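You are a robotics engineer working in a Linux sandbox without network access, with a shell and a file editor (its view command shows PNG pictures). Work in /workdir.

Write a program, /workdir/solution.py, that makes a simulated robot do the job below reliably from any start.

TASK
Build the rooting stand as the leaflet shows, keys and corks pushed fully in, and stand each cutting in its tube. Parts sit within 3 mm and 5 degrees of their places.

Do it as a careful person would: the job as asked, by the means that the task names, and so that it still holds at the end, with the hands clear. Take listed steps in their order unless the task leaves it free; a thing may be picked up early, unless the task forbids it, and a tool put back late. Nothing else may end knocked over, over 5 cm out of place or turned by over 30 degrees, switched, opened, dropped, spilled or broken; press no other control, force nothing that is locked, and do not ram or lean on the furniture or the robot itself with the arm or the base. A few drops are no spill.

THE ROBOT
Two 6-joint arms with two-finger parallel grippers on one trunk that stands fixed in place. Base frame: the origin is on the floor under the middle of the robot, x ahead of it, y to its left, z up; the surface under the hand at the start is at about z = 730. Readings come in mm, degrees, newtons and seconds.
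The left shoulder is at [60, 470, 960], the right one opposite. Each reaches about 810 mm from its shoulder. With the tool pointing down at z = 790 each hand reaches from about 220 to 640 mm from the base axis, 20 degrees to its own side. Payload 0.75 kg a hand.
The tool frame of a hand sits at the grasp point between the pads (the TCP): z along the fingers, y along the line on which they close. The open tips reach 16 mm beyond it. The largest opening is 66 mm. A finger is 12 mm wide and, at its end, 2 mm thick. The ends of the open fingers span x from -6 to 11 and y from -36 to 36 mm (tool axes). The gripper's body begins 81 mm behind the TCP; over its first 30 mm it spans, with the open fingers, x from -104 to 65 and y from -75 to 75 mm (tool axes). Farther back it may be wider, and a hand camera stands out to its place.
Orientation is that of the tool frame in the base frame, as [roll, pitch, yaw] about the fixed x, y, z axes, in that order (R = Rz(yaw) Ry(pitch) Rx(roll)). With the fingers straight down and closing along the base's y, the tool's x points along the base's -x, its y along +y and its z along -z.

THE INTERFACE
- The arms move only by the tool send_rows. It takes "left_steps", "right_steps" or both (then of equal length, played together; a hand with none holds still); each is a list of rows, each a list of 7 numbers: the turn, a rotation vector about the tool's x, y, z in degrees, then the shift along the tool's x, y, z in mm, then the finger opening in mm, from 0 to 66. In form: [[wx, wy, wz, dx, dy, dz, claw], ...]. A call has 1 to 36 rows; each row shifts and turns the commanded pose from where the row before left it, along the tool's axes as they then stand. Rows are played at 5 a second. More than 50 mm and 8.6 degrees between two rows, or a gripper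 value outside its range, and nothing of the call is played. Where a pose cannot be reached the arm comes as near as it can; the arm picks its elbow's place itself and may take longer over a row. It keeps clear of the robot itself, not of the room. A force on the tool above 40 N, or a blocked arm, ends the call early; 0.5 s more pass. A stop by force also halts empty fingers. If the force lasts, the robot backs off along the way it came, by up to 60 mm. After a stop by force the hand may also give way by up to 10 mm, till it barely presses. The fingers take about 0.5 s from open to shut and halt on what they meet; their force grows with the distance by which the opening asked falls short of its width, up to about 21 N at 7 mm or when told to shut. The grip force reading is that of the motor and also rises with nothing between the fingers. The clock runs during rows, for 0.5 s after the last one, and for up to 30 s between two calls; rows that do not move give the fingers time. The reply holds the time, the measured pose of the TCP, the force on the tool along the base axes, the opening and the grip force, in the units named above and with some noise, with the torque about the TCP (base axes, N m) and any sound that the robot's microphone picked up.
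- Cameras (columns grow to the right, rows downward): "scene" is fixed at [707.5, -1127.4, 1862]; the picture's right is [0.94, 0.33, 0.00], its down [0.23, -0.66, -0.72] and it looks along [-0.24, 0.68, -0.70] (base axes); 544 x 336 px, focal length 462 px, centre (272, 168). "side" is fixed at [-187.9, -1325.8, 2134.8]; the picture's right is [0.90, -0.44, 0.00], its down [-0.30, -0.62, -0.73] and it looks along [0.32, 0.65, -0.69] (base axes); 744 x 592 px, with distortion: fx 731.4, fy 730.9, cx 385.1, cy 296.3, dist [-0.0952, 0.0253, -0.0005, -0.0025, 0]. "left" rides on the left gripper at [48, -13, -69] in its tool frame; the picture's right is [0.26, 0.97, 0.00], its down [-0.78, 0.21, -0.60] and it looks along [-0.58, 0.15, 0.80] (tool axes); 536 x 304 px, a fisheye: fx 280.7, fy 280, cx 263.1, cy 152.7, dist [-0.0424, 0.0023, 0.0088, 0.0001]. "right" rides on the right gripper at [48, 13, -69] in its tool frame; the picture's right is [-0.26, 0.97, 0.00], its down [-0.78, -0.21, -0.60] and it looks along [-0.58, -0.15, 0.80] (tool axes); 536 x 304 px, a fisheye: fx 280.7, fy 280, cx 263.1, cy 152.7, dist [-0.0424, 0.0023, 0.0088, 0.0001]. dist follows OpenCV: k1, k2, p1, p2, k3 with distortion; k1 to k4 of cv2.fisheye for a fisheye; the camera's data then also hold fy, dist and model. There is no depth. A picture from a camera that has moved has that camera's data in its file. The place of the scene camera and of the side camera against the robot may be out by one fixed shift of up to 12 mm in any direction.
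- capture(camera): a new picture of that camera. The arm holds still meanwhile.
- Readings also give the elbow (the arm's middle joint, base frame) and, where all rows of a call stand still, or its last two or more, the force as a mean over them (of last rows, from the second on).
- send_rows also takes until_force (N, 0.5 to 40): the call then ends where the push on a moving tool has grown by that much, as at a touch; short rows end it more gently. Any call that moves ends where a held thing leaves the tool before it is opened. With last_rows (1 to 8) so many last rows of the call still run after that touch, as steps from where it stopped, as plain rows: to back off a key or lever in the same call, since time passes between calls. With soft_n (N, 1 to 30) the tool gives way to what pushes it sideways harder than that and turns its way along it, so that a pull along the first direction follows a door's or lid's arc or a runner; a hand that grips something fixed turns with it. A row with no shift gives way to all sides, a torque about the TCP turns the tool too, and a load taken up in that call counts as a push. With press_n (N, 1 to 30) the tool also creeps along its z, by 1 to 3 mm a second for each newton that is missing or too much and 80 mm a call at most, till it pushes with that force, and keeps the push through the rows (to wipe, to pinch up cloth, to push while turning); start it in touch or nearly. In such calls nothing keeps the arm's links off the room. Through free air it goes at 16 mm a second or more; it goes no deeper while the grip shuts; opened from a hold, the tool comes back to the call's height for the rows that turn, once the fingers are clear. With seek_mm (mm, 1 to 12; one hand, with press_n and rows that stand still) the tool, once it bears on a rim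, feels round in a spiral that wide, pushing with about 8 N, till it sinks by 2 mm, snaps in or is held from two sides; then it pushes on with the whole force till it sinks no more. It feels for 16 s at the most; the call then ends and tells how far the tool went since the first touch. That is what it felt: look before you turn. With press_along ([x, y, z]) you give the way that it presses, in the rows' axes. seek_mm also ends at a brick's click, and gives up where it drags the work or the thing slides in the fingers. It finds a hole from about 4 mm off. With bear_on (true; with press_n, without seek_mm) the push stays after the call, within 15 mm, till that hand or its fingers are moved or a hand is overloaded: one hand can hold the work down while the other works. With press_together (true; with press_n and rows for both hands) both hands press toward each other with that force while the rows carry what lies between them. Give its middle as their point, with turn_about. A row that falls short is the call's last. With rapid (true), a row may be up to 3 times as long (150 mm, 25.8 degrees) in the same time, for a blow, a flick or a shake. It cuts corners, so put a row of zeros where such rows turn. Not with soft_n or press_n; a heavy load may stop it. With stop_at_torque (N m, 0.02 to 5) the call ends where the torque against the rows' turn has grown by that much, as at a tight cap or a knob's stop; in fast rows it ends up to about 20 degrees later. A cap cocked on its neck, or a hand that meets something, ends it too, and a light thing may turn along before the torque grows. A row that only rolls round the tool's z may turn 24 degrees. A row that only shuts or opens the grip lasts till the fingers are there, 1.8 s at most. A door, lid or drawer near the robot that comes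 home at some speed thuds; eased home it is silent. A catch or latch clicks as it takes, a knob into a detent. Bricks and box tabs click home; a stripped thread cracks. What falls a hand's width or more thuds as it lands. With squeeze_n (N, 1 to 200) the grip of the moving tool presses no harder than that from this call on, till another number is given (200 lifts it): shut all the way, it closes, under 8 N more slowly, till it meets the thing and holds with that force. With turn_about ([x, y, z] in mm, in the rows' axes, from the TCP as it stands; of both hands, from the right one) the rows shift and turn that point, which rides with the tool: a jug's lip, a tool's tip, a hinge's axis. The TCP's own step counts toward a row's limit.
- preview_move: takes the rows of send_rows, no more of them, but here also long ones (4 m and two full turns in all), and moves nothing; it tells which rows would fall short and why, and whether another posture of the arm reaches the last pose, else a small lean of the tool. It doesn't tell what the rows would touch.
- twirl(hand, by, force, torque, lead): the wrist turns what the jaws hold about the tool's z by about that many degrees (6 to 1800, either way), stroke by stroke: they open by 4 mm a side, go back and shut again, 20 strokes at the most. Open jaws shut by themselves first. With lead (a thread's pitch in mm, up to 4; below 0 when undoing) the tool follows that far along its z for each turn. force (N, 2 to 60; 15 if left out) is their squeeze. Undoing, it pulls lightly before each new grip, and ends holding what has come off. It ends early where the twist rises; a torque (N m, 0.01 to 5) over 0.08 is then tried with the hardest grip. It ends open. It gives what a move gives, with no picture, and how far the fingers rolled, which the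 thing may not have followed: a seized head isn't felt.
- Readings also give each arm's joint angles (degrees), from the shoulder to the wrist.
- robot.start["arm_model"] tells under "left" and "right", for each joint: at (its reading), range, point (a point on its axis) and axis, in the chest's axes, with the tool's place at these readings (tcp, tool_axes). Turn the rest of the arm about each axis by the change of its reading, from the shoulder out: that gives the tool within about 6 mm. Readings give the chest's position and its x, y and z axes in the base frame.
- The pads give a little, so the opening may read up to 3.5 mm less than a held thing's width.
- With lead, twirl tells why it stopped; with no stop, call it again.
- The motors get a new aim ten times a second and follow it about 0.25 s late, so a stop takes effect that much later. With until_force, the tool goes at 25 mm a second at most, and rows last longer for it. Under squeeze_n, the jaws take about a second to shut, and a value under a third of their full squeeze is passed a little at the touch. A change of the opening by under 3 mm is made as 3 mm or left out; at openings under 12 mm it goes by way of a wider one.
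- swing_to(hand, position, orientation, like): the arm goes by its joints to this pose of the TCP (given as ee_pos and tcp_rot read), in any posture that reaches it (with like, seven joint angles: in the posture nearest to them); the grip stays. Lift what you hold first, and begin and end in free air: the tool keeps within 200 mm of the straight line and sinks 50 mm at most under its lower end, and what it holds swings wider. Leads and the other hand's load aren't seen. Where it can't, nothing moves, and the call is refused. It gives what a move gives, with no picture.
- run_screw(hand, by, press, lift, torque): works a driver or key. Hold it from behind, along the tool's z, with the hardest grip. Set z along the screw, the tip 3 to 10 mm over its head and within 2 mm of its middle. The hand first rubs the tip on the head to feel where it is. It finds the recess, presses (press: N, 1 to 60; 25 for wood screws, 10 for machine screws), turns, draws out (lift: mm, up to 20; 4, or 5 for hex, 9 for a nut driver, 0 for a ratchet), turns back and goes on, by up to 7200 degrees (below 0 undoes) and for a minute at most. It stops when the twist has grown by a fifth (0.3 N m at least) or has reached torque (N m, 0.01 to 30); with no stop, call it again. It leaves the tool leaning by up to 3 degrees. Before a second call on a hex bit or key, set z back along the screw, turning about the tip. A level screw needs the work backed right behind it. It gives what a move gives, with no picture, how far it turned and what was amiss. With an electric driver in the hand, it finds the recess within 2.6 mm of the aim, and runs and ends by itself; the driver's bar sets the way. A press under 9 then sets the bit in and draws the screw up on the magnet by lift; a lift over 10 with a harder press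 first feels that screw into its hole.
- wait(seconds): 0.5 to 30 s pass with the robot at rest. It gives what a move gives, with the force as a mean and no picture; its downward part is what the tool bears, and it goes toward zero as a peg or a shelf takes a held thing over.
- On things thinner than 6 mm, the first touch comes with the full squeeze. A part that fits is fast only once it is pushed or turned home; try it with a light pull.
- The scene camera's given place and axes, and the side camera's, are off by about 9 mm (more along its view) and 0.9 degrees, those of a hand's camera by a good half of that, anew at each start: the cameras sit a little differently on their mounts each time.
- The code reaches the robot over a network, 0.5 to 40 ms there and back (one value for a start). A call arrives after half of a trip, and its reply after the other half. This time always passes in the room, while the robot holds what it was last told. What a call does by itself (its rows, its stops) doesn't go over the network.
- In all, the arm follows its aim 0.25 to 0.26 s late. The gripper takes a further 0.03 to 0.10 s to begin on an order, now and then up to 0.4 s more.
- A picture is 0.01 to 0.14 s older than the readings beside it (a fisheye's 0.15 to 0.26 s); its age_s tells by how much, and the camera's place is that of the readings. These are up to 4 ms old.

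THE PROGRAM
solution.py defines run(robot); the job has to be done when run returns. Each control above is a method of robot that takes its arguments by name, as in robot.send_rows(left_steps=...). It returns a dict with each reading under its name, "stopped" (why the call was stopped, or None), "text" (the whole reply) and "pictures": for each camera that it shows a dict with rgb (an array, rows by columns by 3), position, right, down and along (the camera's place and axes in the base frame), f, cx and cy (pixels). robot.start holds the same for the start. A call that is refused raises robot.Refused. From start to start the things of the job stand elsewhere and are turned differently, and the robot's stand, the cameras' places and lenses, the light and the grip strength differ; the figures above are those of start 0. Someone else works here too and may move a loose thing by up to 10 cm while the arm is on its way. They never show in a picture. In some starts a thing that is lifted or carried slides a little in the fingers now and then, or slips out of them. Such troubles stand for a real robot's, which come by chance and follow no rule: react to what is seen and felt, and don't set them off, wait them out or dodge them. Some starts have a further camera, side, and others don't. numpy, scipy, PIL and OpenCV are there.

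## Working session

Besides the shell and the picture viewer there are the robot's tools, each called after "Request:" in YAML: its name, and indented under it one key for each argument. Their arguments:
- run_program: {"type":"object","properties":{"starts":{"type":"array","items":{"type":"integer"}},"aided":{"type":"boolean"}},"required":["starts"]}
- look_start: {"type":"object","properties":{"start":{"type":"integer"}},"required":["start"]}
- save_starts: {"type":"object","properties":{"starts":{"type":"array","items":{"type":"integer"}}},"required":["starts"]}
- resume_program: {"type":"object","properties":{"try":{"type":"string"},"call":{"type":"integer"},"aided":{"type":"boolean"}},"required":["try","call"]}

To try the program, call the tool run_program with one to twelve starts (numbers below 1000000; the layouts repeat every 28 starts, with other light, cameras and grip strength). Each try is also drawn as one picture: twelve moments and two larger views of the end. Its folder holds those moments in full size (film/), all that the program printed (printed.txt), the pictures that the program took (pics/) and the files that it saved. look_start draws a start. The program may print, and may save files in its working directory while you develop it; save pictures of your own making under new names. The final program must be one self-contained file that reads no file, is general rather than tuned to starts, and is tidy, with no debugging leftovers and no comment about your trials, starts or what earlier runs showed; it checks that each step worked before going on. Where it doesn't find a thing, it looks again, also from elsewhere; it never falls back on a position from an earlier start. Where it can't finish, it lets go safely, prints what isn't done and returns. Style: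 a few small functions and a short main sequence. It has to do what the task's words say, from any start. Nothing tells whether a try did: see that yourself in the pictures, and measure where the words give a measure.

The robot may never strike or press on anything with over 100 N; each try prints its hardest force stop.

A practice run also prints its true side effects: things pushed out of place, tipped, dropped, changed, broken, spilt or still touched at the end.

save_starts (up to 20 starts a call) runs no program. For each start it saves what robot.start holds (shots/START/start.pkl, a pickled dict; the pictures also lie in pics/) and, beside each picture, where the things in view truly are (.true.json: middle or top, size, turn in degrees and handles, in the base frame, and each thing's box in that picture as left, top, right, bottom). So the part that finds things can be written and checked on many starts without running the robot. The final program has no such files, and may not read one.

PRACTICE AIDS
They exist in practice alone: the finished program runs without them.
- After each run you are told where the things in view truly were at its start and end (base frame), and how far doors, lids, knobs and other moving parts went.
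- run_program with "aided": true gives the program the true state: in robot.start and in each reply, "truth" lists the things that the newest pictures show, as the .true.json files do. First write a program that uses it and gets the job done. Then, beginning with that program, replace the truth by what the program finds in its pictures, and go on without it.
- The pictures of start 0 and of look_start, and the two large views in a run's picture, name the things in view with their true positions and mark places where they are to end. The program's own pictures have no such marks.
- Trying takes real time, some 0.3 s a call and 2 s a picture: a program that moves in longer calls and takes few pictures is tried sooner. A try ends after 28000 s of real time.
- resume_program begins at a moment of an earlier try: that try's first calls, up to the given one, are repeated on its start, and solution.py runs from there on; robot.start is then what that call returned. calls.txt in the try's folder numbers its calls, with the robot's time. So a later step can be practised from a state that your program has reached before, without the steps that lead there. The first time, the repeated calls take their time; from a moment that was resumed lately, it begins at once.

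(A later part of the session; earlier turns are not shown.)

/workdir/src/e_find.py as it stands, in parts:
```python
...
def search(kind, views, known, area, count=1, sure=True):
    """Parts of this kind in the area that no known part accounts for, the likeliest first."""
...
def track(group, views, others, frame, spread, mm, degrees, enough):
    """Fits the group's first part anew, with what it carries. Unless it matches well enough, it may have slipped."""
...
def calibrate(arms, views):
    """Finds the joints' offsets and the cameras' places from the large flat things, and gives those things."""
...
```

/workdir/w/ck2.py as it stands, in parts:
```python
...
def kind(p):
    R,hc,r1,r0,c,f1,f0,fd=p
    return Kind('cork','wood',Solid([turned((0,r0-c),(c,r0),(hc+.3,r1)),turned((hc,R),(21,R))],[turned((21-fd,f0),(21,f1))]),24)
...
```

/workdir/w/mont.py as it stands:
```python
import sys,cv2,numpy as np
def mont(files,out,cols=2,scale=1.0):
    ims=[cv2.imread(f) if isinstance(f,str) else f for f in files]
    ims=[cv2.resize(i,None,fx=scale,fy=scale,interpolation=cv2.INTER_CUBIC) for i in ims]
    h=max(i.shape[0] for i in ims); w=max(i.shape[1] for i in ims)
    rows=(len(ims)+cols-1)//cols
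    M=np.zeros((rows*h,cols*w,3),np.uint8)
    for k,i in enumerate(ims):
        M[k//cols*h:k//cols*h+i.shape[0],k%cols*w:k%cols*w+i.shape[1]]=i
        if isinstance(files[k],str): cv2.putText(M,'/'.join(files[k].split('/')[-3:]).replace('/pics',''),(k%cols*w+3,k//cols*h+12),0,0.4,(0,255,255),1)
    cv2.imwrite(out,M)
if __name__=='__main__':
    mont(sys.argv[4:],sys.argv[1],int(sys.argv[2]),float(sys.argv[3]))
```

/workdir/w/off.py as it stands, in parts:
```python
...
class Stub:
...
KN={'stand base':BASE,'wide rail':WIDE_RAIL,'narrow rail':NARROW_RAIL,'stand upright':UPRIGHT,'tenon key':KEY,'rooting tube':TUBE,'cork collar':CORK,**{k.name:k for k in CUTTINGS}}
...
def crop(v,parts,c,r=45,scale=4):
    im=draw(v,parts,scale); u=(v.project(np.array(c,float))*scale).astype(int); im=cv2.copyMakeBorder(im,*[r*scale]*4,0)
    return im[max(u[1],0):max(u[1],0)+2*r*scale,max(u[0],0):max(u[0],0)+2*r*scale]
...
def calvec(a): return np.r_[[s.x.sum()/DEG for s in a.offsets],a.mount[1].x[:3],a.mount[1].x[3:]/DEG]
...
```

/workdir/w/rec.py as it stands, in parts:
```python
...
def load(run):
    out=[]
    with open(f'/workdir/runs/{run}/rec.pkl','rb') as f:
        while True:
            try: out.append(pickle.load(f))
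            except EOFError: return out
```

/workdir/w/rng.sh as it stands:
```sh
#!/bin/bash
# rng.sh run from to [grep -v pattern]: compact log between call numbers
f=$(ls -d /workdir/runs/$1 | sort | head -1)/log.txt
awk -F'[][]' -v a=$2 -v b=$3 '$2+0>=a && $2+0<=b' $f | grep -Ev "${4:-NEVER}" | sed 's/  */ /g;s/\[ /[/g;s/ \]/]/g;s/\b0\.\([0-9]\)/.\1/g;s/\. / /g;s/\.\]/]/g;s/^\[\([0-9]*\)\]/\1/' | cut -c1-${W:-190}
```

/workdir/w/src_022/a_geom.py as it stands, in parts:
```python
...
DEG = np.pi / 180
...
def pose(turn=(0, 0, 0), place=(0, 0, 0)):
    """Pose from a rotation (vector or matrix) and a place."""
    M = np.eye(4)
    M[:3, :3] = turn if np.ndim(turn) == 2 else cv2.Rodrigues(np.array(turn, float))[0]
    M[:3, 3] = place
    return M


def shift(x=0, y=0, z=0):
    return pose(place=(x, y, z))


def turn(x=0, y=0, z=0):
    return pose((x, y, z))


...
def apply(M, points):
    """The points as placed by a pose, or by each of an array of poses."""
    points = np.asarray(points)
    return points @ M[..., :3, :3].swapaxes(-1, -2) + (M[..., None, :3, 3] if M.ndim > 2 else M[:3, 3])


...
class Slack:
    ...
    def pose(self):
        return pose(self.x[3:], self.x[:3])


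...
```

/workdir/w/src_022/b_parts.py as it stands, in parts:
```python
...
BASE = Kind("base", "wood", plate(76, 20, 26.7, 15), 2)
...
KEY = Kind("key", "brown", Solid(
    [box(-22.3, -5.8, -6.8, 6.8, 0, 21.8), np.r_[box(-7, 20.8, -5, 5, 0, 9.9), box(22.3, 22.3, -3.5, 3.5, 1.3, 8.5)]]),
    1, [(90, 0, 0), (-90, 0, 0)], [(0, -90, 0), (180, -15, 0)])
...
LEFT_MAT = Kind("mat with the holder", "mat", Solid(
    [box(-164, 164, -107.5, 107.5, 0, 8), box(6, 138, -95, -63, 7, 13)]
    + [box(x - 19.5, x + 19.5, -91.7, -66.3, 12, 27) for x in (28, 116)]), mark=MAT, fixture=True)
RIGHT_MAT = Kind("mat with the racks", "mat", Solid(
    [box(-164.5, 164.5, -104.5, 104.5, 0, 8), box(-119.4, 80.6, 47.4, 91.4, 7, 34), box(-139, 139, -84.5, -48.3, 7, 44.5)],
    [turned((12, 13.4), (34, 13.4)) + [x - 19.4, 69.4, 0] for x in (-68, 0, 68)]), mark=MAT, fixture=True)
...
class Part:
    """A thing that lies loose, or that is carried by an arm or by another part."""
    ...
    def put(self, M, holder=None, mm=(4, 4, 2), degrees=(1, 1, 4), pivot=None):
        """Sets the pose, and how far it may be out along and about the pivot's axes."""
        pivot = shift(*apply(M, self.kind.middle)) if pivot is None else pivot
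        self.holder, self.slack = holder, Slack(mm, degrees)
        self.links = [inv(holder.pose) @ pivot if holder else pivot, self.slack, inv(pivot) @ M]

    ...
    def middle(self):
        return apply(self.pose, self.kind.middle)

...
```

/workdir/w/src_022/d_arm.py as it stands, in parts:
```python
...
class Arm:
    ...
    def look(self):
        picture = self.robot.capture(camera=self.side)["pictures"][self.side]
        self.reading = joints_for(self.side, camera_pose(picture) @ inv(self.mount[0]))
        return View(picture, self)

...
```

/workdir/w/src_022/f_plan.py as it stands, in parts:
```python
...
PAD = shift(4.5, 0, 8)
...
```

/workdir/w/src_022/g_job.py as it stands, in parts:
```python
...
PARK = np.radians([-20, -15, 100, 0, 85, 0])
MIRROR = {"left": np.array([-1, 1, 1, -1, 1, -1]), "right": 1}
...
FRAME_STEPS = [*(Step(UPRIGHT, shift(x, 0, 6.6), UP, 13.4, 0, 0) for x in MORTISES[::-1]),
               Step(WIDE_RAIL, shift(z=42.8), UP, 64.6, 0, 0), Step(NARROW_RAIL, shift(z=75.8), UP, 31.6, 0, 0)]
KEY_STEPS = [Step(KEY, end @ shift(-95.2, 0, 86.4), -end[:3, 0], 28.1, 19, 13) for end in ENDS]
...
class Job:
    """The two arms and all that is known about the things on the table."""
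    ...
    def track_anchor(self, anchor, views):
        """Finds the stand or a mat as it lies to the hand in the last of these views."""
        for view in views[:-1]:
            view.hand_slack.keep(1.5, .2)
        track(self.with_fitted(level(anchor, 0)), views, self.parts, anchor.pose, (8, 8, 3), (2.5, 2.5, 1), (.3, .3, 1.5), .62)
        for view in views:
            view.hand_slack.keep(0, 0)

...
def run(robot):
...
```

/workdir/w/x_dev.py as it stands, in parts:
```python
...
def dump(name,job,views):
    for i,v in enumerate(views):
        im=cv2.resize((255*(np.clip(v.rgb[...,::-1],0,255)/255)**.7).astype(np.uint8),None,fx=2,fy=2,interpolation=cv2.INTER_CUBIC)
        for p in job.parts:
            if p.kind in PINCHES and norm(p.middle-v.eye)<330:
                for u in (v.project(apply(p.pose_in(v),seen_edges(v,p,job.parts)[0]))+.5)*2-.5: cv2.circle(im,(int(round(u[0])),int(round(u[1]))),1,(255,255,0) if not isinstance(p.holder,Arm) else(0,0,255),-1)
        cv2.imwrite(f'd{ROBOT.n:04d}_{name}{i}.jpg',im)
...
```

View /workdir/w/a.png

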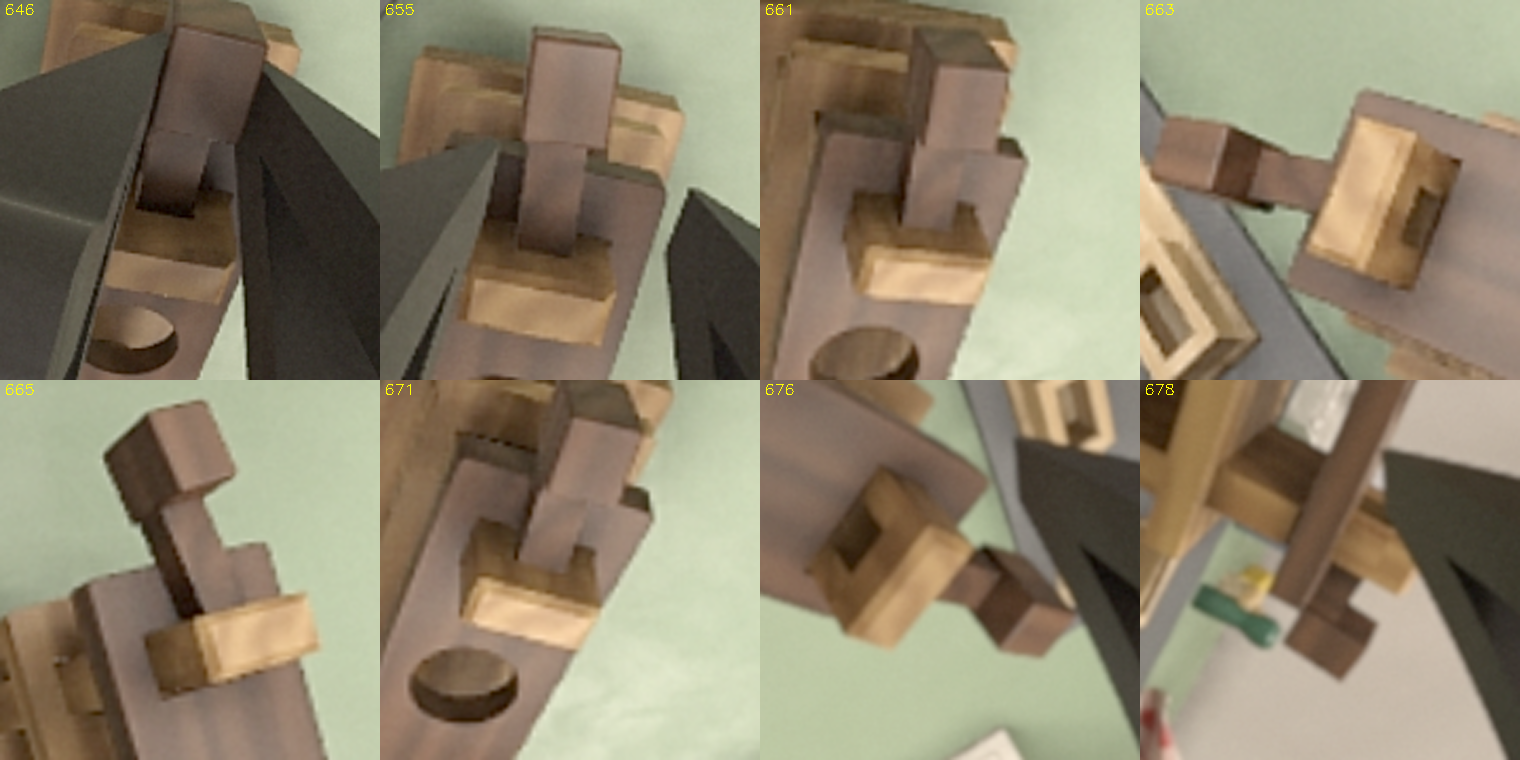

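```bash
cd /workdir; cat w/zoom.py w/off.py w/rec.py; cat runs/022_start120/pics/496_left.json; cat w/s4.py | head -40
```

```text
# zoom.py run name half scale calls... : crops of raw pictures round the true place of a thing
exec(open('/workdir/w/off.py').read()); exec(open('/workdir/w/x_dev.py').read())
def replay(run,ck):
    L=rec.load(run); rb=Stub(None); n,_,job=restore(f'/workdir/runs/{run}/ck{ck}.pkl',rb)
    def view(i):
        j=max(j for j in range(i) if 'left_ee_pos' in L[j][2]); [a.take(L[j][2]) for a in job.arms]
        rb.next=rec.unpack(L[i][2]); v=job.arms[L[i][1]['camera']=='right'].look(); v.truth=L[i][2].get('truth'); return v
    return L,job,view
def grid(ims,cols):
    ims=ims+[0*ims[0]]*(-len(ims)%cols); cv2.imwrite('/workdir/w/a.png',np.vstack([np.hstack(ims[i:i+cols]) for i in range(0,len(ims),cols)]))
def caps(L,a,b): return [i for i in range(a,b+1) if L[i][0]=='capture']
Part.give,Part.origin,Part.misses,Part.right_way,Part.score=0,None,[],0,0; Arm.sounds,Arm.aim_known=[],True; Job.sounds=[]
ROBOT=types.SimpleNamespace(last={},n=0)
# offline helpers
import sys,pickle,time,types,os,glob; sys.path.insert(0,'/workdir/w')
import rec,build
from mont import mont
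exec(compile(build.source(),'solution_src','exec'))
np.set_printoptions(precision=2,suppress=True,linewidth=170)
class Stub:
    def __init__(s,start): s.start=start
    def capture(s,camera): return s.next
KN={'stand base':BASE,'wide rail':WIDE_RAIL,'narrow rail':NARROW_RAIL,'stand upright':UPRIGHT,'tenon key':KEY,'rooting tube':TUBE,'cork collar':CORK,**{k.name:k for k in CUTTINGS}}
def survey_run(s): return sorted(glob.glob(f'/workdir/runs/00[789]_start{s}'))[-1].split('/')[-1]
def load_views(run,n=None):
    L=rec.load(run); robot=Stub(rec.unpack(L[0][2])); arms={s:Arm(robot,s,[]) for s in SHOULDERS}; views=[]; truth={}; arms['left'].partner,arms['right'].partner=arms['right'],arms['left']
    for name,kw,r in L[1:]:
        if name=='capture':
            robot.next=rec.unpack(r); views.append(arms[kw['camera']].look()); views[-1].truth=r.get('truth')
            for t in r.get('truth') or []: truth[(t['name'],tuple(t['centre']))]=t
            if len(views)==n: break
        elif 'left_ee_pos' in r:
            for a in arms.values(): a.take(r)
    return arms,views,list(truth.values())
def truth_part(t):
    k=KN[t['name']]; c=k.middle if k not in CUTTINGS else (k.bulk.low+k.bulk.high)/2
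    return Part(k,shift(*t['centre'])@turn(z=t['yaw']*DEG)@shift(*-c))
def draw(v,parts,scale=2,gamma=.7):
    im=cv2.resize((255*(np.clip(v.rgb[...,::-1],0,255)/255)**gamma).astype(np.uint8),None,fx=scale,fy=scale,interpolation=cv2.INTER_CUBIC)
    for p in parts:
        P,_=seen_edges(v,p,parts)
        for u in (v.project(apply(p.pose_in(v),P))+.5)*scale-.5: cv2.circle(im,(int(round(u[0])),int(round(u[1]))),1 if scale>2 else 0,(255,255,0),-1)
    return im
def crop(v,parts,c,r=45,scale=4):
    im=draw(v,parts,scale); u=(v.project(np.array(c,float))*scale).astype(int); im=cv2.copyMakeBorder(im,*[r*scale]*4,0)
    return im[max(u[1],0):max(u[1],0)+2*r*scale,max(u[0],0):max(u[0],0)+2*r*scale]
def ortho(v,M,xr,yr,ppm=5,gamma=.7,tick=10):
    x,y=np.meshgrid(np.arange(*xr,1/ppm),np.arange(yr[1],yr[0],-1/ppm)); uv=v.project(apply(M,np.stack([x,y,0*x],-1).reshape(-1,3))).reshape(*x.shape,2).astype(np.float32)
    im=cv2.remap((255*(v.rgb[...,::-1]/255)**gamma).astype(np.uint8),uv[...,0],uv[...,1],cv2.INTER_CUBIC)
    for t in range(int(np.ceil(xr[0]/tick))*tick,int(xr[1]),tick):
        X=int((t-xr[0])*ppm); cv2.line(im,(X,0),(X,8),(255,255,0)); cv2.putText(im,str(t),(X-8,18),0,.3,(255,255,0))
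    for t in range(int(np.ceil(yr[0]/tick))*tick,int(yr[1]),tick):
        Y=int((yr[1]-t)*ppm); cv2.line(im,(0,Y),(8,Y),(255,255,0)); cv2.putText(im,str(t),(10,Y+3),0,.3,(255,255,0))
    return im
def calvec(a): return np.r_[[s.x.sum()/DEG for s in a.offsets],a.mount[1].x[:3],a.mount[1].x[3:]/DEG]
def calibrated(s):
    arms,views,truth=load_views(survey_run(s)); c=pickle.load(open(f'/workdir/w/cal_{s}.pkl','rb'))
    for h,a in arms.items():
        for x,y in zip((*a.offsets,a.mount[1]),c['cal'][h]): x.x=y
        learn_colours(a,[v for v in views if v.arm is a])
    for v,x in zip(views,c['hs']): v.hand_slack.x=x; v.update(); v.mask_fingers()
    K={k.name:k for k in(*KN.values(),LEFT_MAT,RIGHT_MAT,LEAFLET,TRAY)}; parts=[Part(K[n],M) for n,M in c['parts']]
    b=[p for p in parts if p.kind is BASE][0]; d=b.middle-[t for t in truth if t['name']=='stand base'][0]['centre']
    for t in truth: t['centre']=list(t['centre']+d)
    return arms,views,truth,parts
import pickle,time,cv2,numpy as np
def pack(r):
    r=dict(r); r['pictures']={k:dict(p,rgb=cv2.imencode('.png',p['rgb'])[1]) for k,p in (r.get('pictures') or {}).items()}; return r
def unpack(r):
    r=dict(r); r['pictures']={k:dict(p,rgb=cv2.imdecode(p['rgb'],1)) for k,p in r['pictures'].items()}; return r
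class Rec:
    def __init__(s,robot): s.robot=robot; s.start=robot.start; s.Refused=robot.Refused; s.f=open('rec.pkl','wb'); s.n=0; s.last=robot.start; s.truth={}; s.log('start',{},robot.start)
    def log(s,name,kw,r): pickle.dump((name,kw,pack(r)),s.f); s.f.flush()
    def __getattr__(s,name):
        def call(**kw):
            r=getattr(s.robot,name)(**kw); s.n+=1; s.log(name,kw,r); s.last=r; return r
        return call
def load(run):
    out=[]
    with open(f'/workdir/runs/{run}/rec.pkl','rb') as f:
        while True:
            try: out.append(pickle.load(f))
            except EOFError: return out
{"position": [528.7, 114.5, 926.3], "right": [0.7188, -0.6949, 0.0214], "down": [-0.6376, -0.6468, 0.4186], "along": [-0.2771, -0.3144, -0.908], "f": 280.7, "cx": 263.1, "cy": 152.7, "fy": 280.0, "dist": [-0.0424, 0.0023, 0.0088, 0.0001], "model": "fisheye", "age_s": 0.218}exec(open('/workdir/w/off.py').read()); LEAST=0
for run in sys.argv[1:]:
    arms,views,truth=load_views(run,24); parts=calibrate(list(arms.values()),views)
    print(run,[round(adjust(views,[p],[p.slack],parts,(1,)),2) for p in parts],flush=True)
```

Request:
save_starts:
  starts: [120,127]

```text
shots/120: start.pkl, pics/000_scene.true.json, pics/000_right.true.json, pics/000_left.true.json, pics/000_side.true.json
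shots/127: start.pkl, pics/000_scene.true.json, pics/000_right.true.json, pics/000_left.true.json, pics/000_side.true.json
```

```bash
cd /workdir; cat > w/cl.py <<'E'
# replay of clean runs from their pictures
exec(open('/workdir/w/off.py').read()); import json
def grid(ims,cols):
    ims=ims+[0*ims[0]]*(-len(ims)%cols); cv2.imwrite('/workdir/w/a.png',np.vstack([np.hstack(ims[i:i+cols]) for i in range(0,len(ims),cols)]))
def clean(run):
    s=run.split('start')[1]; rb=Stub(pickle.load(open(f'/workdir/shots/{s}/start.pkl','rb'))); job=Job(rb)
    files={int(f.split('/')[-1].split('_')[0]):f for f in glob.glob(f'/workdir/runs/{run}/pics/*t.png')}
    def view(n,w=65.9):
        f=files[n]; side=f[:-4].split('_')[-1]; p=json.load(open(f[:-3]+'json')); p['rgb']=cv2.imread(f)[...,::-1]
        a=job.arms[side=='right']; a.width=w; rb.next={'pictures':{side:p}}; return a.look()
    c=f'/workdir/w/cl_{s}.pkl'; ns=sorted(files)[1:25]
    if not os.path.exists(c):
        for a in job.arms: a.reading=PARK*MIRROR[a.side]
        views=[]
        for n in ns:
            views.append(view(n)); a=views[-1].arm; a.reading=PARK*MIRROR[a.side]
        parts=calibrate(job.arms,views)
        pickle.dump(([[x.x for x in(*a.offsets,a.mount[1])] for a in job.arms],[a.table_tone for a in job.arms],[(p.kind.name,p.pose) for p in parts]),open(c,'wb'))
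    cal,tones,parts=pickle.load(open(c,'rb'))
    for a,xs,t in zip(job.arms,cal,tones):
        a.table_tone=t
        for x,y in zip((*a.offsets,a.mount[1]),xs): x.x=y
    K={k.name:k for k in(*KN.values(),LEFT_MAT,RIGHT_MAT)}
    return job,view,[Part(K[n],M) for n,M in parts]
def rel(b,p):
    M=inv(b.pose)@p.pose; return f"{M[:3,3].round(1)} z{(M[:2,2]/DEG).round(1)} h{np.arctan2(M[1,0],M[0,0])/DEG:.1f}"
E
cat > w/c1.py <<'E'
exec(open('/workdir/w/cl.py').read())
job,view,parts=clean('022_start120'); print([calvec(a) for a in job.arms])
left,right=parts[3].middle[1],parts[4].middle[1]; lane=(left+right)/2; print(lane,parts[0].middle)
vs=[view(n) for n in(145,147,149)]
b=search(BASE,vs,[],(300,460,-60,100))[0]; print(b.pose,b.score); pickle.dump(b.pose,open('/workdir/w/b120.pkl','wb'))
E
timeout 500 python3 w/c1.py
```

```text
[array([ 1.04,  0.18, -0.34, -2.38, -1.54,  2.4 , -0.51,  0.28,  1.76,  0.02,  0.32,  0.35]), array([ 0.16, -0.23,  0.25, -0.35, -2.35,  2.65, -7.33, -0.52, -1.78, -0.59,  0.49, -0.47])]
-11.214831782451938 [513.79  21.54 740.01]
[[ -0.87   0.5   -0.   389.59]
 [ -0.5   -0.87  -0.    17.5 ]
 [ -0.     0.     1.   729.94]
 [  0.     0.     0.     1.  ]] 1.2158250465647278
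```

```bash
cd /workdir; cat > w/c2.py <<'E'
exec(open('/workdir/w/cl.py').read())
job,view,parts=clean('022_start120')
b=job.base=Part(BASE,pickle.load(open('/workdir/w/b120.pkl','rb'))@turn(z=np.pi)); job.parts+=[b]+[Part(s.kind,b.pose@s.place,b) for s in FRAME_STEPS+KEY_STEPS[:1]]
for p in job.parts[2:]: p.put(p.pose,b,1,1)
L=job.arms[0]; ims=[]; key=None
for ns in((492,495,496),(509,510),(525,527,528),(540,541),(551,553,554),(565,566),(626,629,630),(645,646)):
    view(ns[-1],12.6)
    if key is None or ns[0]==626:
        if key: job.parts.remove(key)
        M=b.pose@shift(40,0,7)@KEY_STEPS[1].place; key=Part(KEY,M,L); job.parts.append(key)
    vs=[view(n) for n in ns[:-1]]+[view(ns[-1],12.6)]
    job.track_anchor(b,vs)
    for _ in range(2): track([key],vs,job.parts,L.pose@PAD@turn(x=np.pi/2),(7,7,10),(2,2,1),(1.5,1.5,4),.7)
    H=inv(L.pose)@key.pose
    print(ns[-1],rel(b,key),f'm{key.match:.2f} b{b.match:.2f}','hand',H[:3,3].round(1),(H[1,:3]/DEG).round(1),f'pitch{np.arctan2(H[2,0],-H[0,0])/DEG:.0f}','up',rel(b,job.parts[3]),'rail',rel(b,job.parts[5]))
    ims+=[cv2.resize(crop(v,job.parts[1:],apply(b.pose,[105,0,92.]),r,4),(380,380)) for v,r in((vs[-2],45),(vs[-1],80))]
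grid(ims,4)
E
timeout 500 python3 w/c2.py
```

```text
496 [133.7  -1.1  93.9] z[-0.5  0.8] h-179.9 m0.66 b0.68 hand [-11.5   0.6  20.8] [ 0.2 57.3 -0.5] pitch-10 up [-95.    0.    6.6] z[0. 0.] h-0.0 rail [-0.   0.9 75.8] z[-0.  -0.1] h-0.0
510 [121.6   0.7  86.7] z[1.5 0.5] h-179.7 m0.75 b0.65 hand [-11.7   0.7  20.7] [ 0.5 57.3 -0.7] pitch-11 up [-95.    0.    6.6] z[-0. -0.] h-0.0 rail [ 0.2  0.6 75.8] z[-0.  -0.2] h-0.3
528 [119.7   0.1  85.7] z[2.8 0.5] h-179.3 m0.72 b0.70 hand [-12.3   0.8  19.8] [ 0.9 57.3 -0.9] pitch-14 up [-94.9   0.2   6.7] z[-0.1 -0.1] h0.1 rail [-0.7  0.4 75.8] z[ 0.1 -0.1] h0.3
541 [121.2   0.6  86.2] z[0.9 1.1] h-179.3 m0.73 b0.70 hand [-12.2   1.   19.5] [ 1.3 57.2 -2. ] pitch-15 up [-95.    0.    6.6] z[0. 0.] h-0.0 rail [ 0.3  0.4 75.9] z[-0.1 -0.3] h0.3
554 [124.    1.9  86.2] z[1.4 1.9] h-179.7 m0.75 b0.70 hand [-12.5   1.1  19.3] [ 1.3 57.2 -3. ] pitch-16 up [-95.    0.    6.6] z[-0. -0.] h0.1 rail [ 0.5  0.2 76. ] z[ 0.1 -0.1] h0.3
566 [123.7   2.3  86.3] z[0.6 2.1] h-179.4 m0.75 b0.69 hand [-12.4   1.1  19.1] [ 1.2 57.2 -3.7] pitch-16 up [-94.9   0.1   6.7] z[-0.1 -0.1] h0.1 rail [ 0.3  0.3 76.2] z[0.4 0.1] h0.2
630 [134.8  -1.9  90.7] z[-3.3  0.6] h-179.5 m0.69 b0.69 hand [-10.5   0.9  24.5] [ 0.7 57.3 -0.8] pitch-6 up [-95.   -0.1   6.8] z[-0.3  0.3] h-0.3 rail [ 0.1 -0.3 75.8] z[0.  0.1] h-0.1
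646 [117.8   0.9  86.6] z[ 0.6 -0.3] h-178.9 m0.70 b0.69 hand [-10.6   1.   24.5] [ 1.5 57.3 -0.3] pitch-7 up [-94.8   0.    7. ] z[-0.2  0. ] h-0.4 rail [-0.   0.2 75.7] z[-0.1  0.2] h-0.1
```

View /workdir/w/a.png

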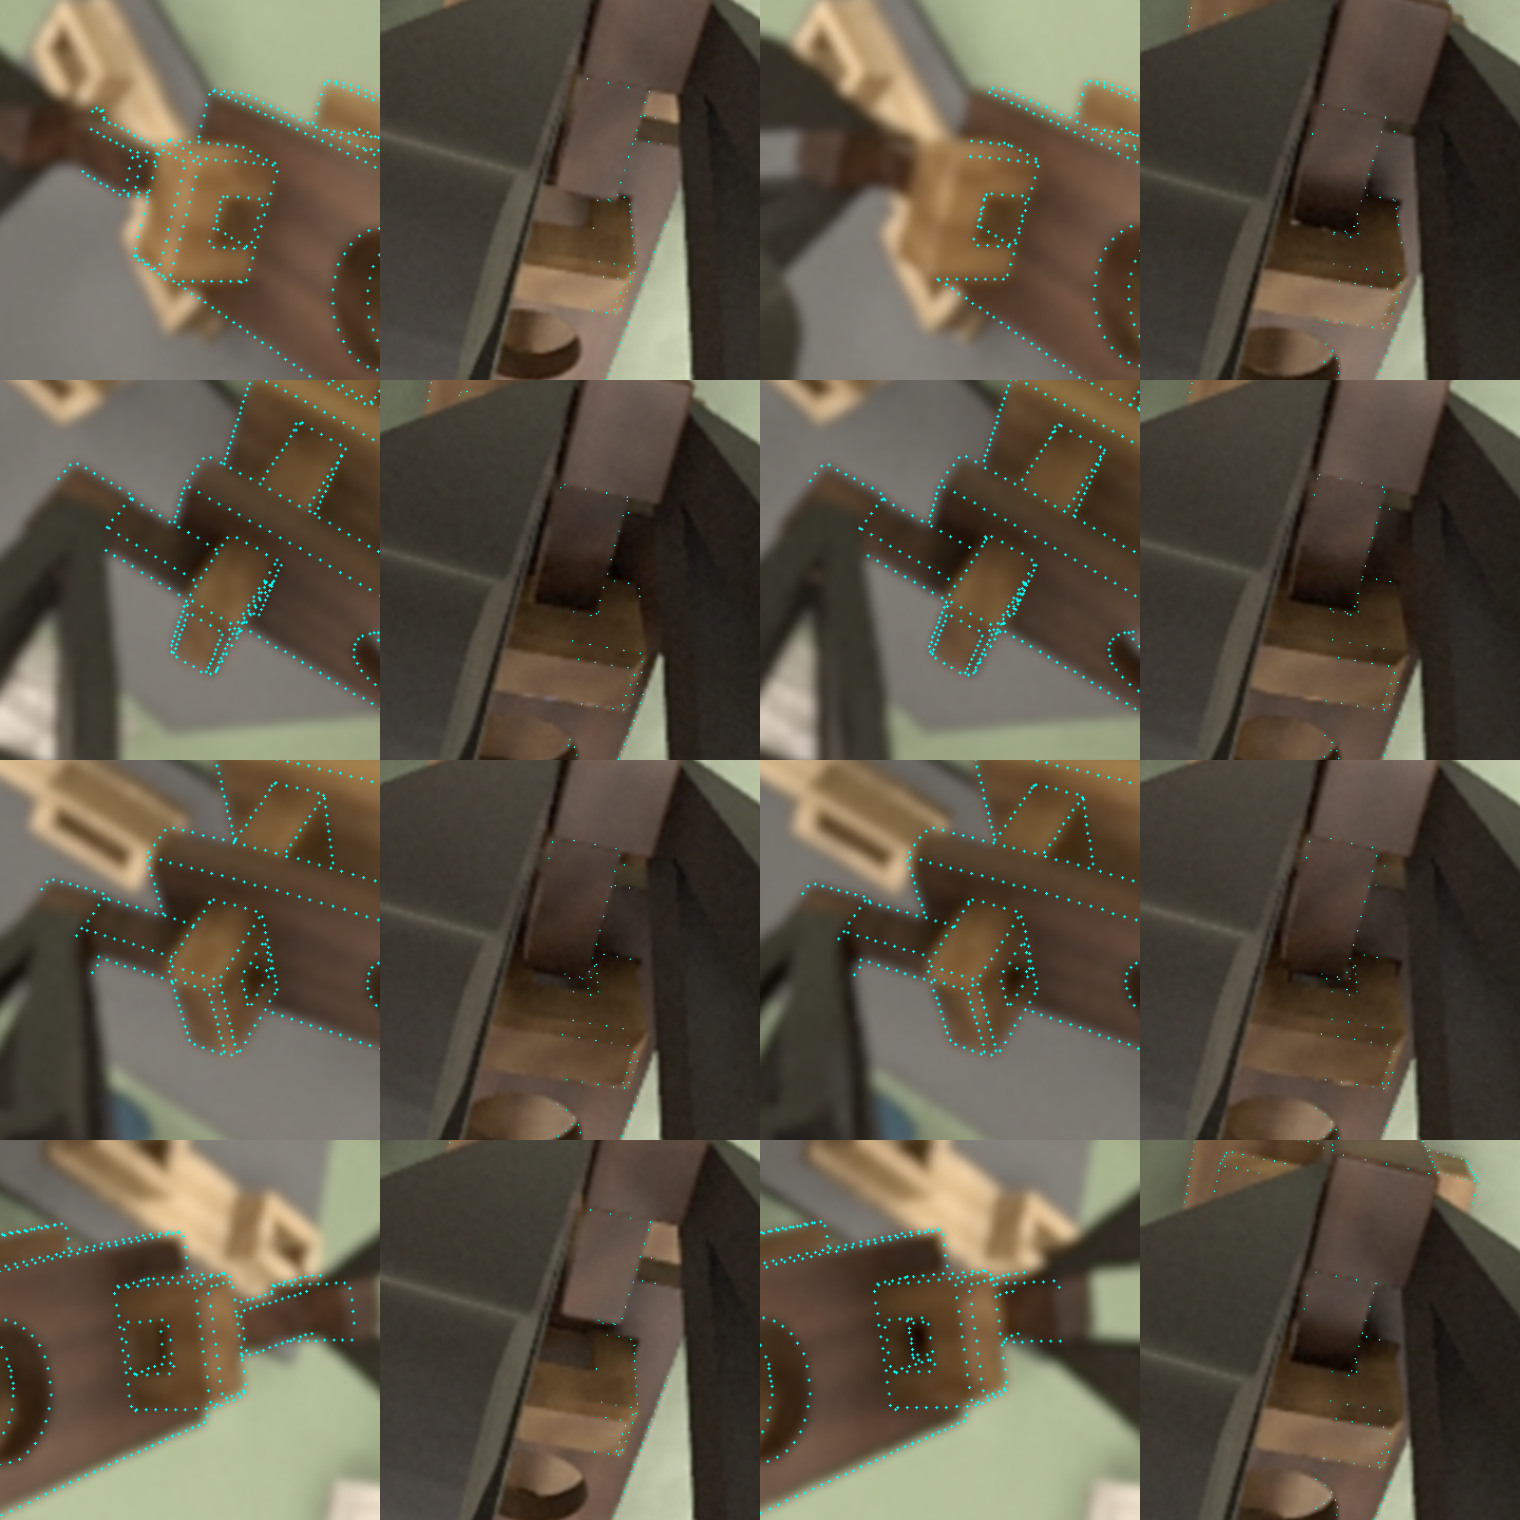

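```bash
cd /workdir; sed -i "s/'up',rel(b,job.parts\[3\]),'rail',rel(b,job.parts\[5\]))/'up',rel(b,job.parts[2]),'base',b.pose[:2,3].round(1),round(np.arctan2(b.pose[1,0],b.pose[0,0])\/DEG,1))/" w/c2.py; timeout 500 python3 w/c2.py
cat > w/k4.py <<'E'
import re,glob,sys
# key insertions: per sight x,y,z,pitch and base movement
for d in sorted(glob.glob(f'/workdir/runs/{sys.argv[1]}_*')):
    L=open(d+'/log.txt').read().split('\n'); st=None; o=''; last=None
    for l in L:
        if m:=re.search(r'==== stage (\d+)',l):
            if o: print(d.split('start')[-1],st,o)
            st=int(m[1]); o=''; last=None
        if st in map(int,sys.argv[2].split(',')):
            if m:=re.search(r'sight \[(.*?)\] z\[(.*?)\] h(\S+) .*base \((\S+?),(\S+?),',l):
                x,y,z=map(float,m[1].split()); b=(int(m[4]),int(m[5]))
                if abs(y)<20: o+=f" ({abs(x)-95.2:.0f},{y:.1f},{z-86.4:.1f},p{m[2].split()[0]}"+(f",B{b[0]-last[0]}" if last else '')+')'; last=b
            elif m:=re.search(r'checked (\S+)',l): o+=f' c{m[1]}'
            elif 'FAIL' in l: o+=' FAIL'
E
python3 w/k4.py 021 6,7; python3 w/k4.py 020 6,7
```

```text
496 [133.7  -1.1  93.9] z[-0.5  0.8] h-179.9 m0.66 b0.68 hand [-11.5   0.6  20.8] [ 0.2 57.3 -0.5] pitch-10 up [95.1  0.5  6.9] z[-0.1  0.1] h-0.3 base [388.9  16.5] 30.2
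510 [121.6   0.7  86.7] z[1.5 0.5] h-179.7 m0.75 b0.65 hand [-11.7   0.7  20.7] [ 0.5 57.3 -0.7] pitch-11 up [95.   0.2  6.6] z[-0.3 -0.1] h-0.3 base [389.3  16.2] 30.3
528 [119.7   0.1  85.7] z[2.8 0.5] h-179.3 m0.72 b0.70 hand [-12.3   0.8  19.8] [ 0.9 57.3 -0.9] pitch-14 up [95.3 -1.   6.8] z[-0.   0.8] h-0.5 base [389.1  16.4] 30.1
541 [121.2   0.6  86.2] z[0.9 1.1] h-179.3 m0.73 b0.70 hand [-12.2   1.   19.5] [ 1.3 57.2 -2. ] pitch-15 up [95.5 -0.3  6.9] z[-0.1  0.4] h-0.7 base [389.   16.5] 30.0
554 [124.    1.9  86.2] z[1.4 1.9] h-179.7 m0.75 b0.70 hand [-12.5   1.1  19.3] [ 1.3 57.2 -3. ] pitch-16 up [95.3 -0.6  6.8] z[-0.1  0.6] h-0.7 base [389.   16.5] 30.2
566 [123.7   2.3  86.3] z[0.6 2.1] h-179.4 m0.75 b0.69 hand [-12.4   1.1  19.1] [ 1.2 57.2 -3.7] pitch-16 up [95.  -0.4  6.7] z[-0.   0.5] h-0.1 base [389.3  16.2] 30.2
630 [134.8  -1.9  90.7] z[-3.3  0.6] h-179.5 m0.69 b0.69 hand [-10.5   0.9  24.5] [ 0.7 57.3 -0.8] pitch-6 up [95.  -1.   6.7] z[-0.1  0.6] h-0.3 base [388.9  15.9] 30.1
646 [117.8   0.9  86.6] z[ 0.6 -0.3] h-178.9 m0.70 b0.69 hand [-10.6   1.   24.5] [ 1.5 57.3 -0.3] pitch-7 up [95.1 -0.5  6.9] z[-0.1  0.5] h-0.2 base [389.1  16.3] 30.2
100 6  (38,1.0,4.9,p-0.3) (20,0.0,0.7,p-0.5,B0) c12.4 c0.6
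100 7  (39,0.1,7.1,p0.4) (18,-0.1,0.2,p-0.1,B0) c12.3 c1.0
101 6  (42,-1.3,5.9,p-0.1) (19,-0.8,0.9,p-0.5,B-1) c14.2 c0.3
101 7  (41,0.5,7.8,p0.5) (18,-0.4,-0.4,p-0.3,B-1) c12.7 c0.4
103 6  (39,0.1,8.3,p0.1) (20,-0.6,0.2,p0.4,B0) c11.8 c0.9
103 7  (41,-0.7,6.2,p-0.4) (17,0.3,-0.6,p-0.5,B0) c12.4 c1.0
107 6  (40,3.5,5.1,p0.2) (20,-0.8,0.7,p-2.2,B1) c16.4 c10.6 c9.3 c9.8 c8.4 FAIL c6.3 c1.4
107 7  (43,1.7,8.5,p-0.6) (22,-0.9,0.3,p0.6,B0) c15.1 c1.0
86 6  (39,1.3,6.0,p-0.9) (18,-0.1,0.1,p-0.7,B0) c11.7 c0.4
86 7  (42,3.3,3.7,p0.2) (20,0.1,0.5,p-0.,B0) c12.9 c0.8
88 6  FAIL (41,4.7,4.1,p0.2) (20,-0.6,-0.3,p-0.3,B1) c10.5 c0.2
88 7  (41,3.0,5.0,p0.3) (19,0.5,3.2,p2.5,B-1) c16.3 c0.7
90 6  FAIL (39,-0.1,4.0,p-0.4) (18,-1.1,0.7,p-0.3,B0) c17.2 c0.1
90 7  (39,0.3,7.8,p0.4) (22,-0.8,0.0,p0.1,B0) c12.5 c1.1
93 6  (39,1.8,5.2,p0.4) (18,-0.2,0.1,p-0.3,B0) c12.0 c0.2
93 7  (44,3.3,-2.5,p-5.6) (18,-1.1,0.2,p1.3,B-2) c12.3 c0.3
94 6  (40,2.1,6.2,p0.1) (19,-0.4,0.4,p-0.3,B-1) c11.5 c0.1
94 7  (39,3.5,5.3,p-0.8) (25,-0.6,0.5,p-0.6,B1) (28,-1.0,-0.2,p-0.,B-1) (20,0.0,-0.3,p-0.3,B0) c12.4 c1.3
96 6  (40,1.4,6.0,p-0.8) (19,0.3,0.2,p-0.5,B0) c9.7 c0.5
96 7  (40,-0.7,7.2,p-0.1) (18,-0.2,0.3,p0.3,B-1) c17.5 c1.2
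97 6  (42,0.1,-0.3,p2.1) (17,-0.9,0.6,p-1.4,B0) c12.6 c0.3
97 7  (35,-5.0,4.5,p1.4) (20,0.5,1.1,p1.2,B-1) c9.2 c0.7
56 6  (39,1.7,3.1,p0.5) (21,-0.3,0.3,p-1.5,B0) c11.9 c0.4
56 7  (43,-0.6,2.1,p-1.) (20,0.2,-0.6,p-0.1,B0) c12.2 c0.8
59 6  (40,2.4,4.1,p-0.2) (18,0.5,0.7,p-2.1,B-1) c17.9 c0.9
59 7  (42,1.3,-0.7,p-1.5) (21,-1.9,1.1,p0.3,B-1) c18.6 c0.2
63 6  (38,2.4,4.1,p-0.9) (20,-0.8,0.9,p-2.,B0) c12.1 c0.1
63 7  (41,1.0,4.0,p-0.4) (20,-1.2,-0.3,p-0.1,B0) c16.3 c1.0
65 6  (39,-0.5,6.9,p1.) (18,-0.8,0.3,p-0.2,B0) c11.3 c0.2
65 7  (42,3.1,-0.8,p-1.3) (42,-2.3,1.7,p1.1,B-9) (42,-3.1,-0.3,p-0.6,B-20) (43,-3.7,0.6,p-1.3,B-20) (36,-2.4,-0.4,p1.4,B-2) (35,-0.8,1.0,p0.8,B0) (34,-1.2,3.5,p-1.8,B0) FAIL (43,0.6,2.3,p0.6,B0) (21,-0.2,-0.1,p-0.9,B-2) c12.9 c1.0
70 6  (42,1.3,3.8,p-0.6) (15,-0.2,0.7,p-0.8,B2) c9.3 c0.3
70 7  (40,-1.3,2.0,p0.2) (20,0.6,0.3,p2.4,B0) c15.6 c0.8
71 6  (42,2.0,4.1,p-1.1) (18,0.5,0.5,p-2.1,B-1) c18.8 c0.6
71 7  (37,-1.0,2.9,p0.2) (18,-0.2,0.3,p0.3,B0) c10.6 c0.2
72 6  (37,2.7,2.1,p-0.6) (26,-0.2,0.1,p-0.6,B0) (30,-1.5,-0.4,p-0.1,B0) (19,-0.6,0.0,p-0.,B0) c18.4 c1.9 c0.6
72 7  (41,1.4,3.1,p0.8) (20,0.2,0.6,p-0.3,B-1) c15.9 c0.7
73 6  (40,0.9,0.3,p-0.2) (19,0.2,0.3,p0.1,B0) c12.2 c0.5
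73 7  (40,0.5,3.5,p-0.1) (20,-0.0,0.2,p1.1,B-1) c15.1 c0.7
75 6  (41,-0.0,7.6,p-0.) (18,-0.7,0.6,p-2.3,B0) c11.0 c0.0
75 7  (44,-0.1,3.0,p-3.9) (20,-0.1,1.1,p0.3,B-1) c15.9 c1.0
80 6  (40,3.1,0.3,p-0.6) (22,-0.9,-0.1,p-0.8,B0) c12.3 c0.5
80 7  (42,-0.3,-0.3,p0.) (19,0.7,1.0,p0.8,B1) c12.2 c0.3
81 6  (41,3.8,0.7,p3.4) (17,-0.0,0.6,p-3.7,B-1) c13.1 c0.5
81 7  (40,1.6,1.5,p-0.1) (17,0.3,1.3,p1.1,B0) c12.1 c0.5
83 6  (39,0.7,2.0,p1.7) (19,0.1,0.6,p-0.1,B0) c10.9 c1.2
83 7  (40,2.1,1.8,p-1.2) (20,0.2,-0.4,p0.3,B0) c12.3 c0.7
```

```bash
cd /workdir; grep -n "stage [78]" runs/021_start94/log.txt; grep -n "stage [67]" runs/020_start72/log.txt; a=$(grep "stage 7" runs/021_start94/log.txt | sed 's/\].*//;s/\[//'); W=150 w/rng.sh 021_start94 $((a+14)) $((a+75)) " go |search"
```

```text
327:[350] ==== stage 7 cpu 117
408:[439] ==== stage 8 cpu 124
266:[280] ==== stage 6 cpu 121
363:[388] ==== stage 7 cpu 131
364 line [.7 -.2 1.5 -.3 -.2 -.1] F [-13.9 6.2 3.3] 
365 line [1.1 .3 1.3 -.1 .1 .1] F [-10.8 5.7 2.6] 
366 line [-.7 .8 -1.3 .1 .3 .1] F [16.7 -8.5 -5.6] 
367 line [-.2 .7 -.9 -0 .1 .2] F [.9 -1 -2.1] 
368 grip 0 15.8 
368 took key m0.70 comfort .11 w16.5 lean 30 left (672,184,-2)t1h-90
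369 line [-.8 .4 -3.5 .2 .1 -.1] F [6.7 -2.7 -5.5] 
372 grip 66 65.8 
377 sight [134.5 3.5 91.7] z[-.8 -.4] h-180.0 m0.78 hand [-5.7 14.4 24.3] base (388,22,0)t0h30 .77 TRUE key[-134 -2 102]t1 
378 line [-1.7 1.3 -1.9 .1 .2 -.1] F [-9.6 4.5 1.2] 
379 line [-1.9 -.1 -2 .3 .1 -.4] F [10.5 -5.7 -4.1] 
380 line [.2 1.3 -.1 .1 0 .1] F [2.5 -.5 2.8] 
381 line [-.1 -1.4 1.1 -.2 -.2 .1] F [-7.7 5 1] 
382 line [-.7 -.9 -.1 .2 .2 -.1] F [-9.5 5.1 1.2] 
383 line [1.7 .4 -.3 0 -.1 .1] F [10.1 -6.7 -3.3] 
384 line [-.6 1.2 -.4 0 0 .2] F [10.5 -6.6 -4.2] 
385 line [1.5 1.8 -.3 -.2 -.2 .5] F [10.4 -6.3 -3] 
386 line [2.3 2.2 -.2 0 -.3 .5] F [-1.7 1.5 -2.9] 
388 line [2.8 .5 .3 .2 -.1 .1] F [10.7 -5.5 -4.8] 
389 line [3 1 .1 .2 -.1 .1] F [11 -6.4 -4] 
390 grip 66 65.8 
392 sight [120.5 -.6 86.9] z[-.6 .7] h-179.9 m0.77 hand [-5.7 14.2 24.7] base (389,21,0)t0h30 .78 TRUE key[-120 2 97]t1 
393 line [-1.6 -3.5 1 -.1 -.2 -.5] F [-11.2 6.3 3.6] 
394 line [.1 -1.4 1.3 -0 -.2 .1] F [-9 4.5 3.8] 
395 line [0 -.4 .3 -.1 -0 0] F [3.3 -2.1 3] 
396 line [.4 2 -.4 -0 -.2 .4] F [8.5 -5.8 -4.8] 
397 line [2.2 1.6 1.4 -.1 -.1 .5] F [-5.3 3.2 -.8] 
399 line [2.3 2.2 .4 -0 -.1 .4] F [-8.1 5.3 1.5] 
400 grip 66 65.8 
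405 sight [123.5 -1 86.2] z[-0 .2] h-179.3 m0.81 hand [-5.9 14.9 24.9] base (388,22,0)t0h30 .76 TRUE key[-123 1 97]t0 
406 line [2.4 3.2 .3 .2 -.1 .3] F [-8.4 5.2 1.5] 
407 line [1.7 4 -1 .1 0 .6] F [10.2 -6.4 -2.9] 
408 line [.1 -.3 .9 -0 -.4 -.2] F [-7.8 5.6 1.4] 
409 line [-.1 -.6 .3 -.2 0 -0] F [-5.8 2.8 2] 
410 line [-1.1 .7 -.9 .1 0 -.1] F [11.3 -6.6 -3.4] 
411 line [-.1 1.6 -.9 .1 0 -.1] F [10 -6.6 -4] 
412 line [.3 1.6 -.9 .1 -0 -.1] F [9.5 -5.8 -4.2] 
413 line [1 1.8 -.8 .2 -.1 0] F [1.7 -.8 -3] 
413 grip 66 65.8 
415 sight [115.1 0 86.1] z[-.3 -0] h-179.7 m0.79 hand [-5.9 14.7 25] base (388,22,0)t0h30 .75 TRUE key[-115 -1 97]t0 
416 line [0 .7 -.8 .3 0 0] F [9.4 -6.4 -5] 
417 line [-.6 .4 -1.1 -.2 .2 .1] F [10.3 -6.4 -3.7] 
418 grip 26.5 26.8 
419 line [-1.5 -.1 -1.1 -.1 0 -.1] F [8.3 -6.8 -3.6] 
419 grip 66 65.8 
422 checked 12.4 [107.6 -0 85.8] z[.1 -.5] h178.6 m0.76 base .75 TRUE key[-107 -1 97]t0 
423 grip 64.83833641937858 64.8 
```

```bash
cd /workdir; cat > w/r1.py <<'E'
import re,glob,sys
# rail insertions
for d in sorted(glob.glob(f'/workdir/runs/{sys.argv[1]}_*')):
    L=open(d+'/log.txt').read().split('\n'); st=None; o=''; last=None
    for l in L:
        if m:=re.search(r'==== stage (\d+)',l):
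            if o and o.count('(')!=int(sys.argv[2]): print(d.split('start')[-1],st,o)
            st=int(m[1]); o=''; last=None
        if st in (4,5):
            if m:=re.search(r'sight \[(.*?)\] z\[(.*?)\] h(\S+) .*base \((\S+?),(\S+?),',l):
                x,y,z=map(float,m[1].split()); h=(float(m[3])+90)%180-90
                if abs(y)<30: o+=f" ({x:.1f},{y:.1f},{z-(42.8,75.8)[st-4]:.0f} p{m[2].split()[0]} r{m[2].split()[1]} h{h:.1f})"
            elif m:=re.search(r'checked (\S+)',l): o+=f' c{m[1]}'
            elif 'FAIL' in l: o+=' FAIL'
E
for r in 021 020 017; do python3 w/r1.py $r 2; done
```

```text
107 4  (-0.2,0.5,75 p-0.3 r-0.1 h-0.2) (-2.8,-1.2,19 p-10.2 r-0.5 h-0.9) (0.1,0.4,0 p-0.1 r0.1 h0.4) c0.5
93 4  (-0.1,1.6,76 p-0.6 r1.1 h-0.2) (2.2,-2.6,15 p8.6 r-0.6 h1.0) (-0.3,-1.1,2 p1.1 r-0.3 h0.0) c-0.3
63 4  (1.7,0.1,73 p-0.5 r-1.3 h-0.2) (1.6,-0.4,18 p8.9 r0.4 h-0.2) (0.7,-0.5,1 p-0.1 r0.2 h-0.2) c0.3
75 5  (-1.2,1.2,43 p-0.6 r-0.3 h0.1) (0.9,0.3,24 p-0.6 r-1.1 h0.1) (0.6,-0.6,1 p-0.1 r1.3 h-0.1) c0.5
36 5  (-0.1,-2.5,41 p-0.8 r0.2 h0.0) (-0.1,0.6,29 p0. r-0.2 h0.0) (0.8,-0.9,27 p-0.2 r0.4 h-0.1) (-0.3,-0.8,0 p0.2 r0.3 h0.0) c-0.1
50 4  (2.6,2.0,77 p-0.3 r0.4 h-0.5) (-0.2,0.4,17 p-9.3 r-0.4 h0.3) (-0.1,-0.4,0 p0.2 r-0. h-0.4) c-0.0
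```

```bash
cd /workdir; ls runs/022_start127/pics | grep png | sort -n | tr '\n' ' ' | sed 's/\.png//g;s/_left/L/g;s/_right/R/g' | cut -c100-800; cat runs/022_start127/printed.txt
```

```text
040R 043R 045R 048R 050R 053R 055R 058R 060R 063R 066R 068R 071R 076L 080L 091R 094R 096R 101L 103L 106L 109L 111L 120R 122R 123L 133R 134L 138R 139L 144L 146L 148L 152L 154L 161R 163R 164L 174R 175L 179R 180L 185L 187L 189L 192L 194L 201R 203R 204L 219R 220L 237R 241R 242L 255R 256L 276R 278R 279L 290R 291L 309R 311R 312L 319R 322R 323L 330R 331L 338L 340L 342L 344L 347L 354R 356R 357L 378R 379L 384R 385L 389L 391L 393L 396L 398L 406R 408R 409L 422R 423L 427R 428L 431R 433R 435R 440L 442L 444L 447L 449L 457R 459R 460L 472R 473L 475R 477R 478L 480R 482R 483L 495R 498R 499L 501R 504R 505L 507R 509R 510L 524R 525L 527R 529R 530L 532R 534R 535L 541R 542L 546R 548R 550R 552R 554R 556R 558R 560R 5
Trouble: the wide rail won't go in.
Trouble: the key isn't in its place.
Trouble: the key isn't in its place.
Trouble: the key isn't in its place.
Trouble: the key can't be reached.
Trouble: the key can't be reached.
Trouble: the key can't be reached.
Not done: key, key, tube, tube, tube, cork, cork, cork, green cutting, purple cutting, red cutting, the last check of the keys.
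```

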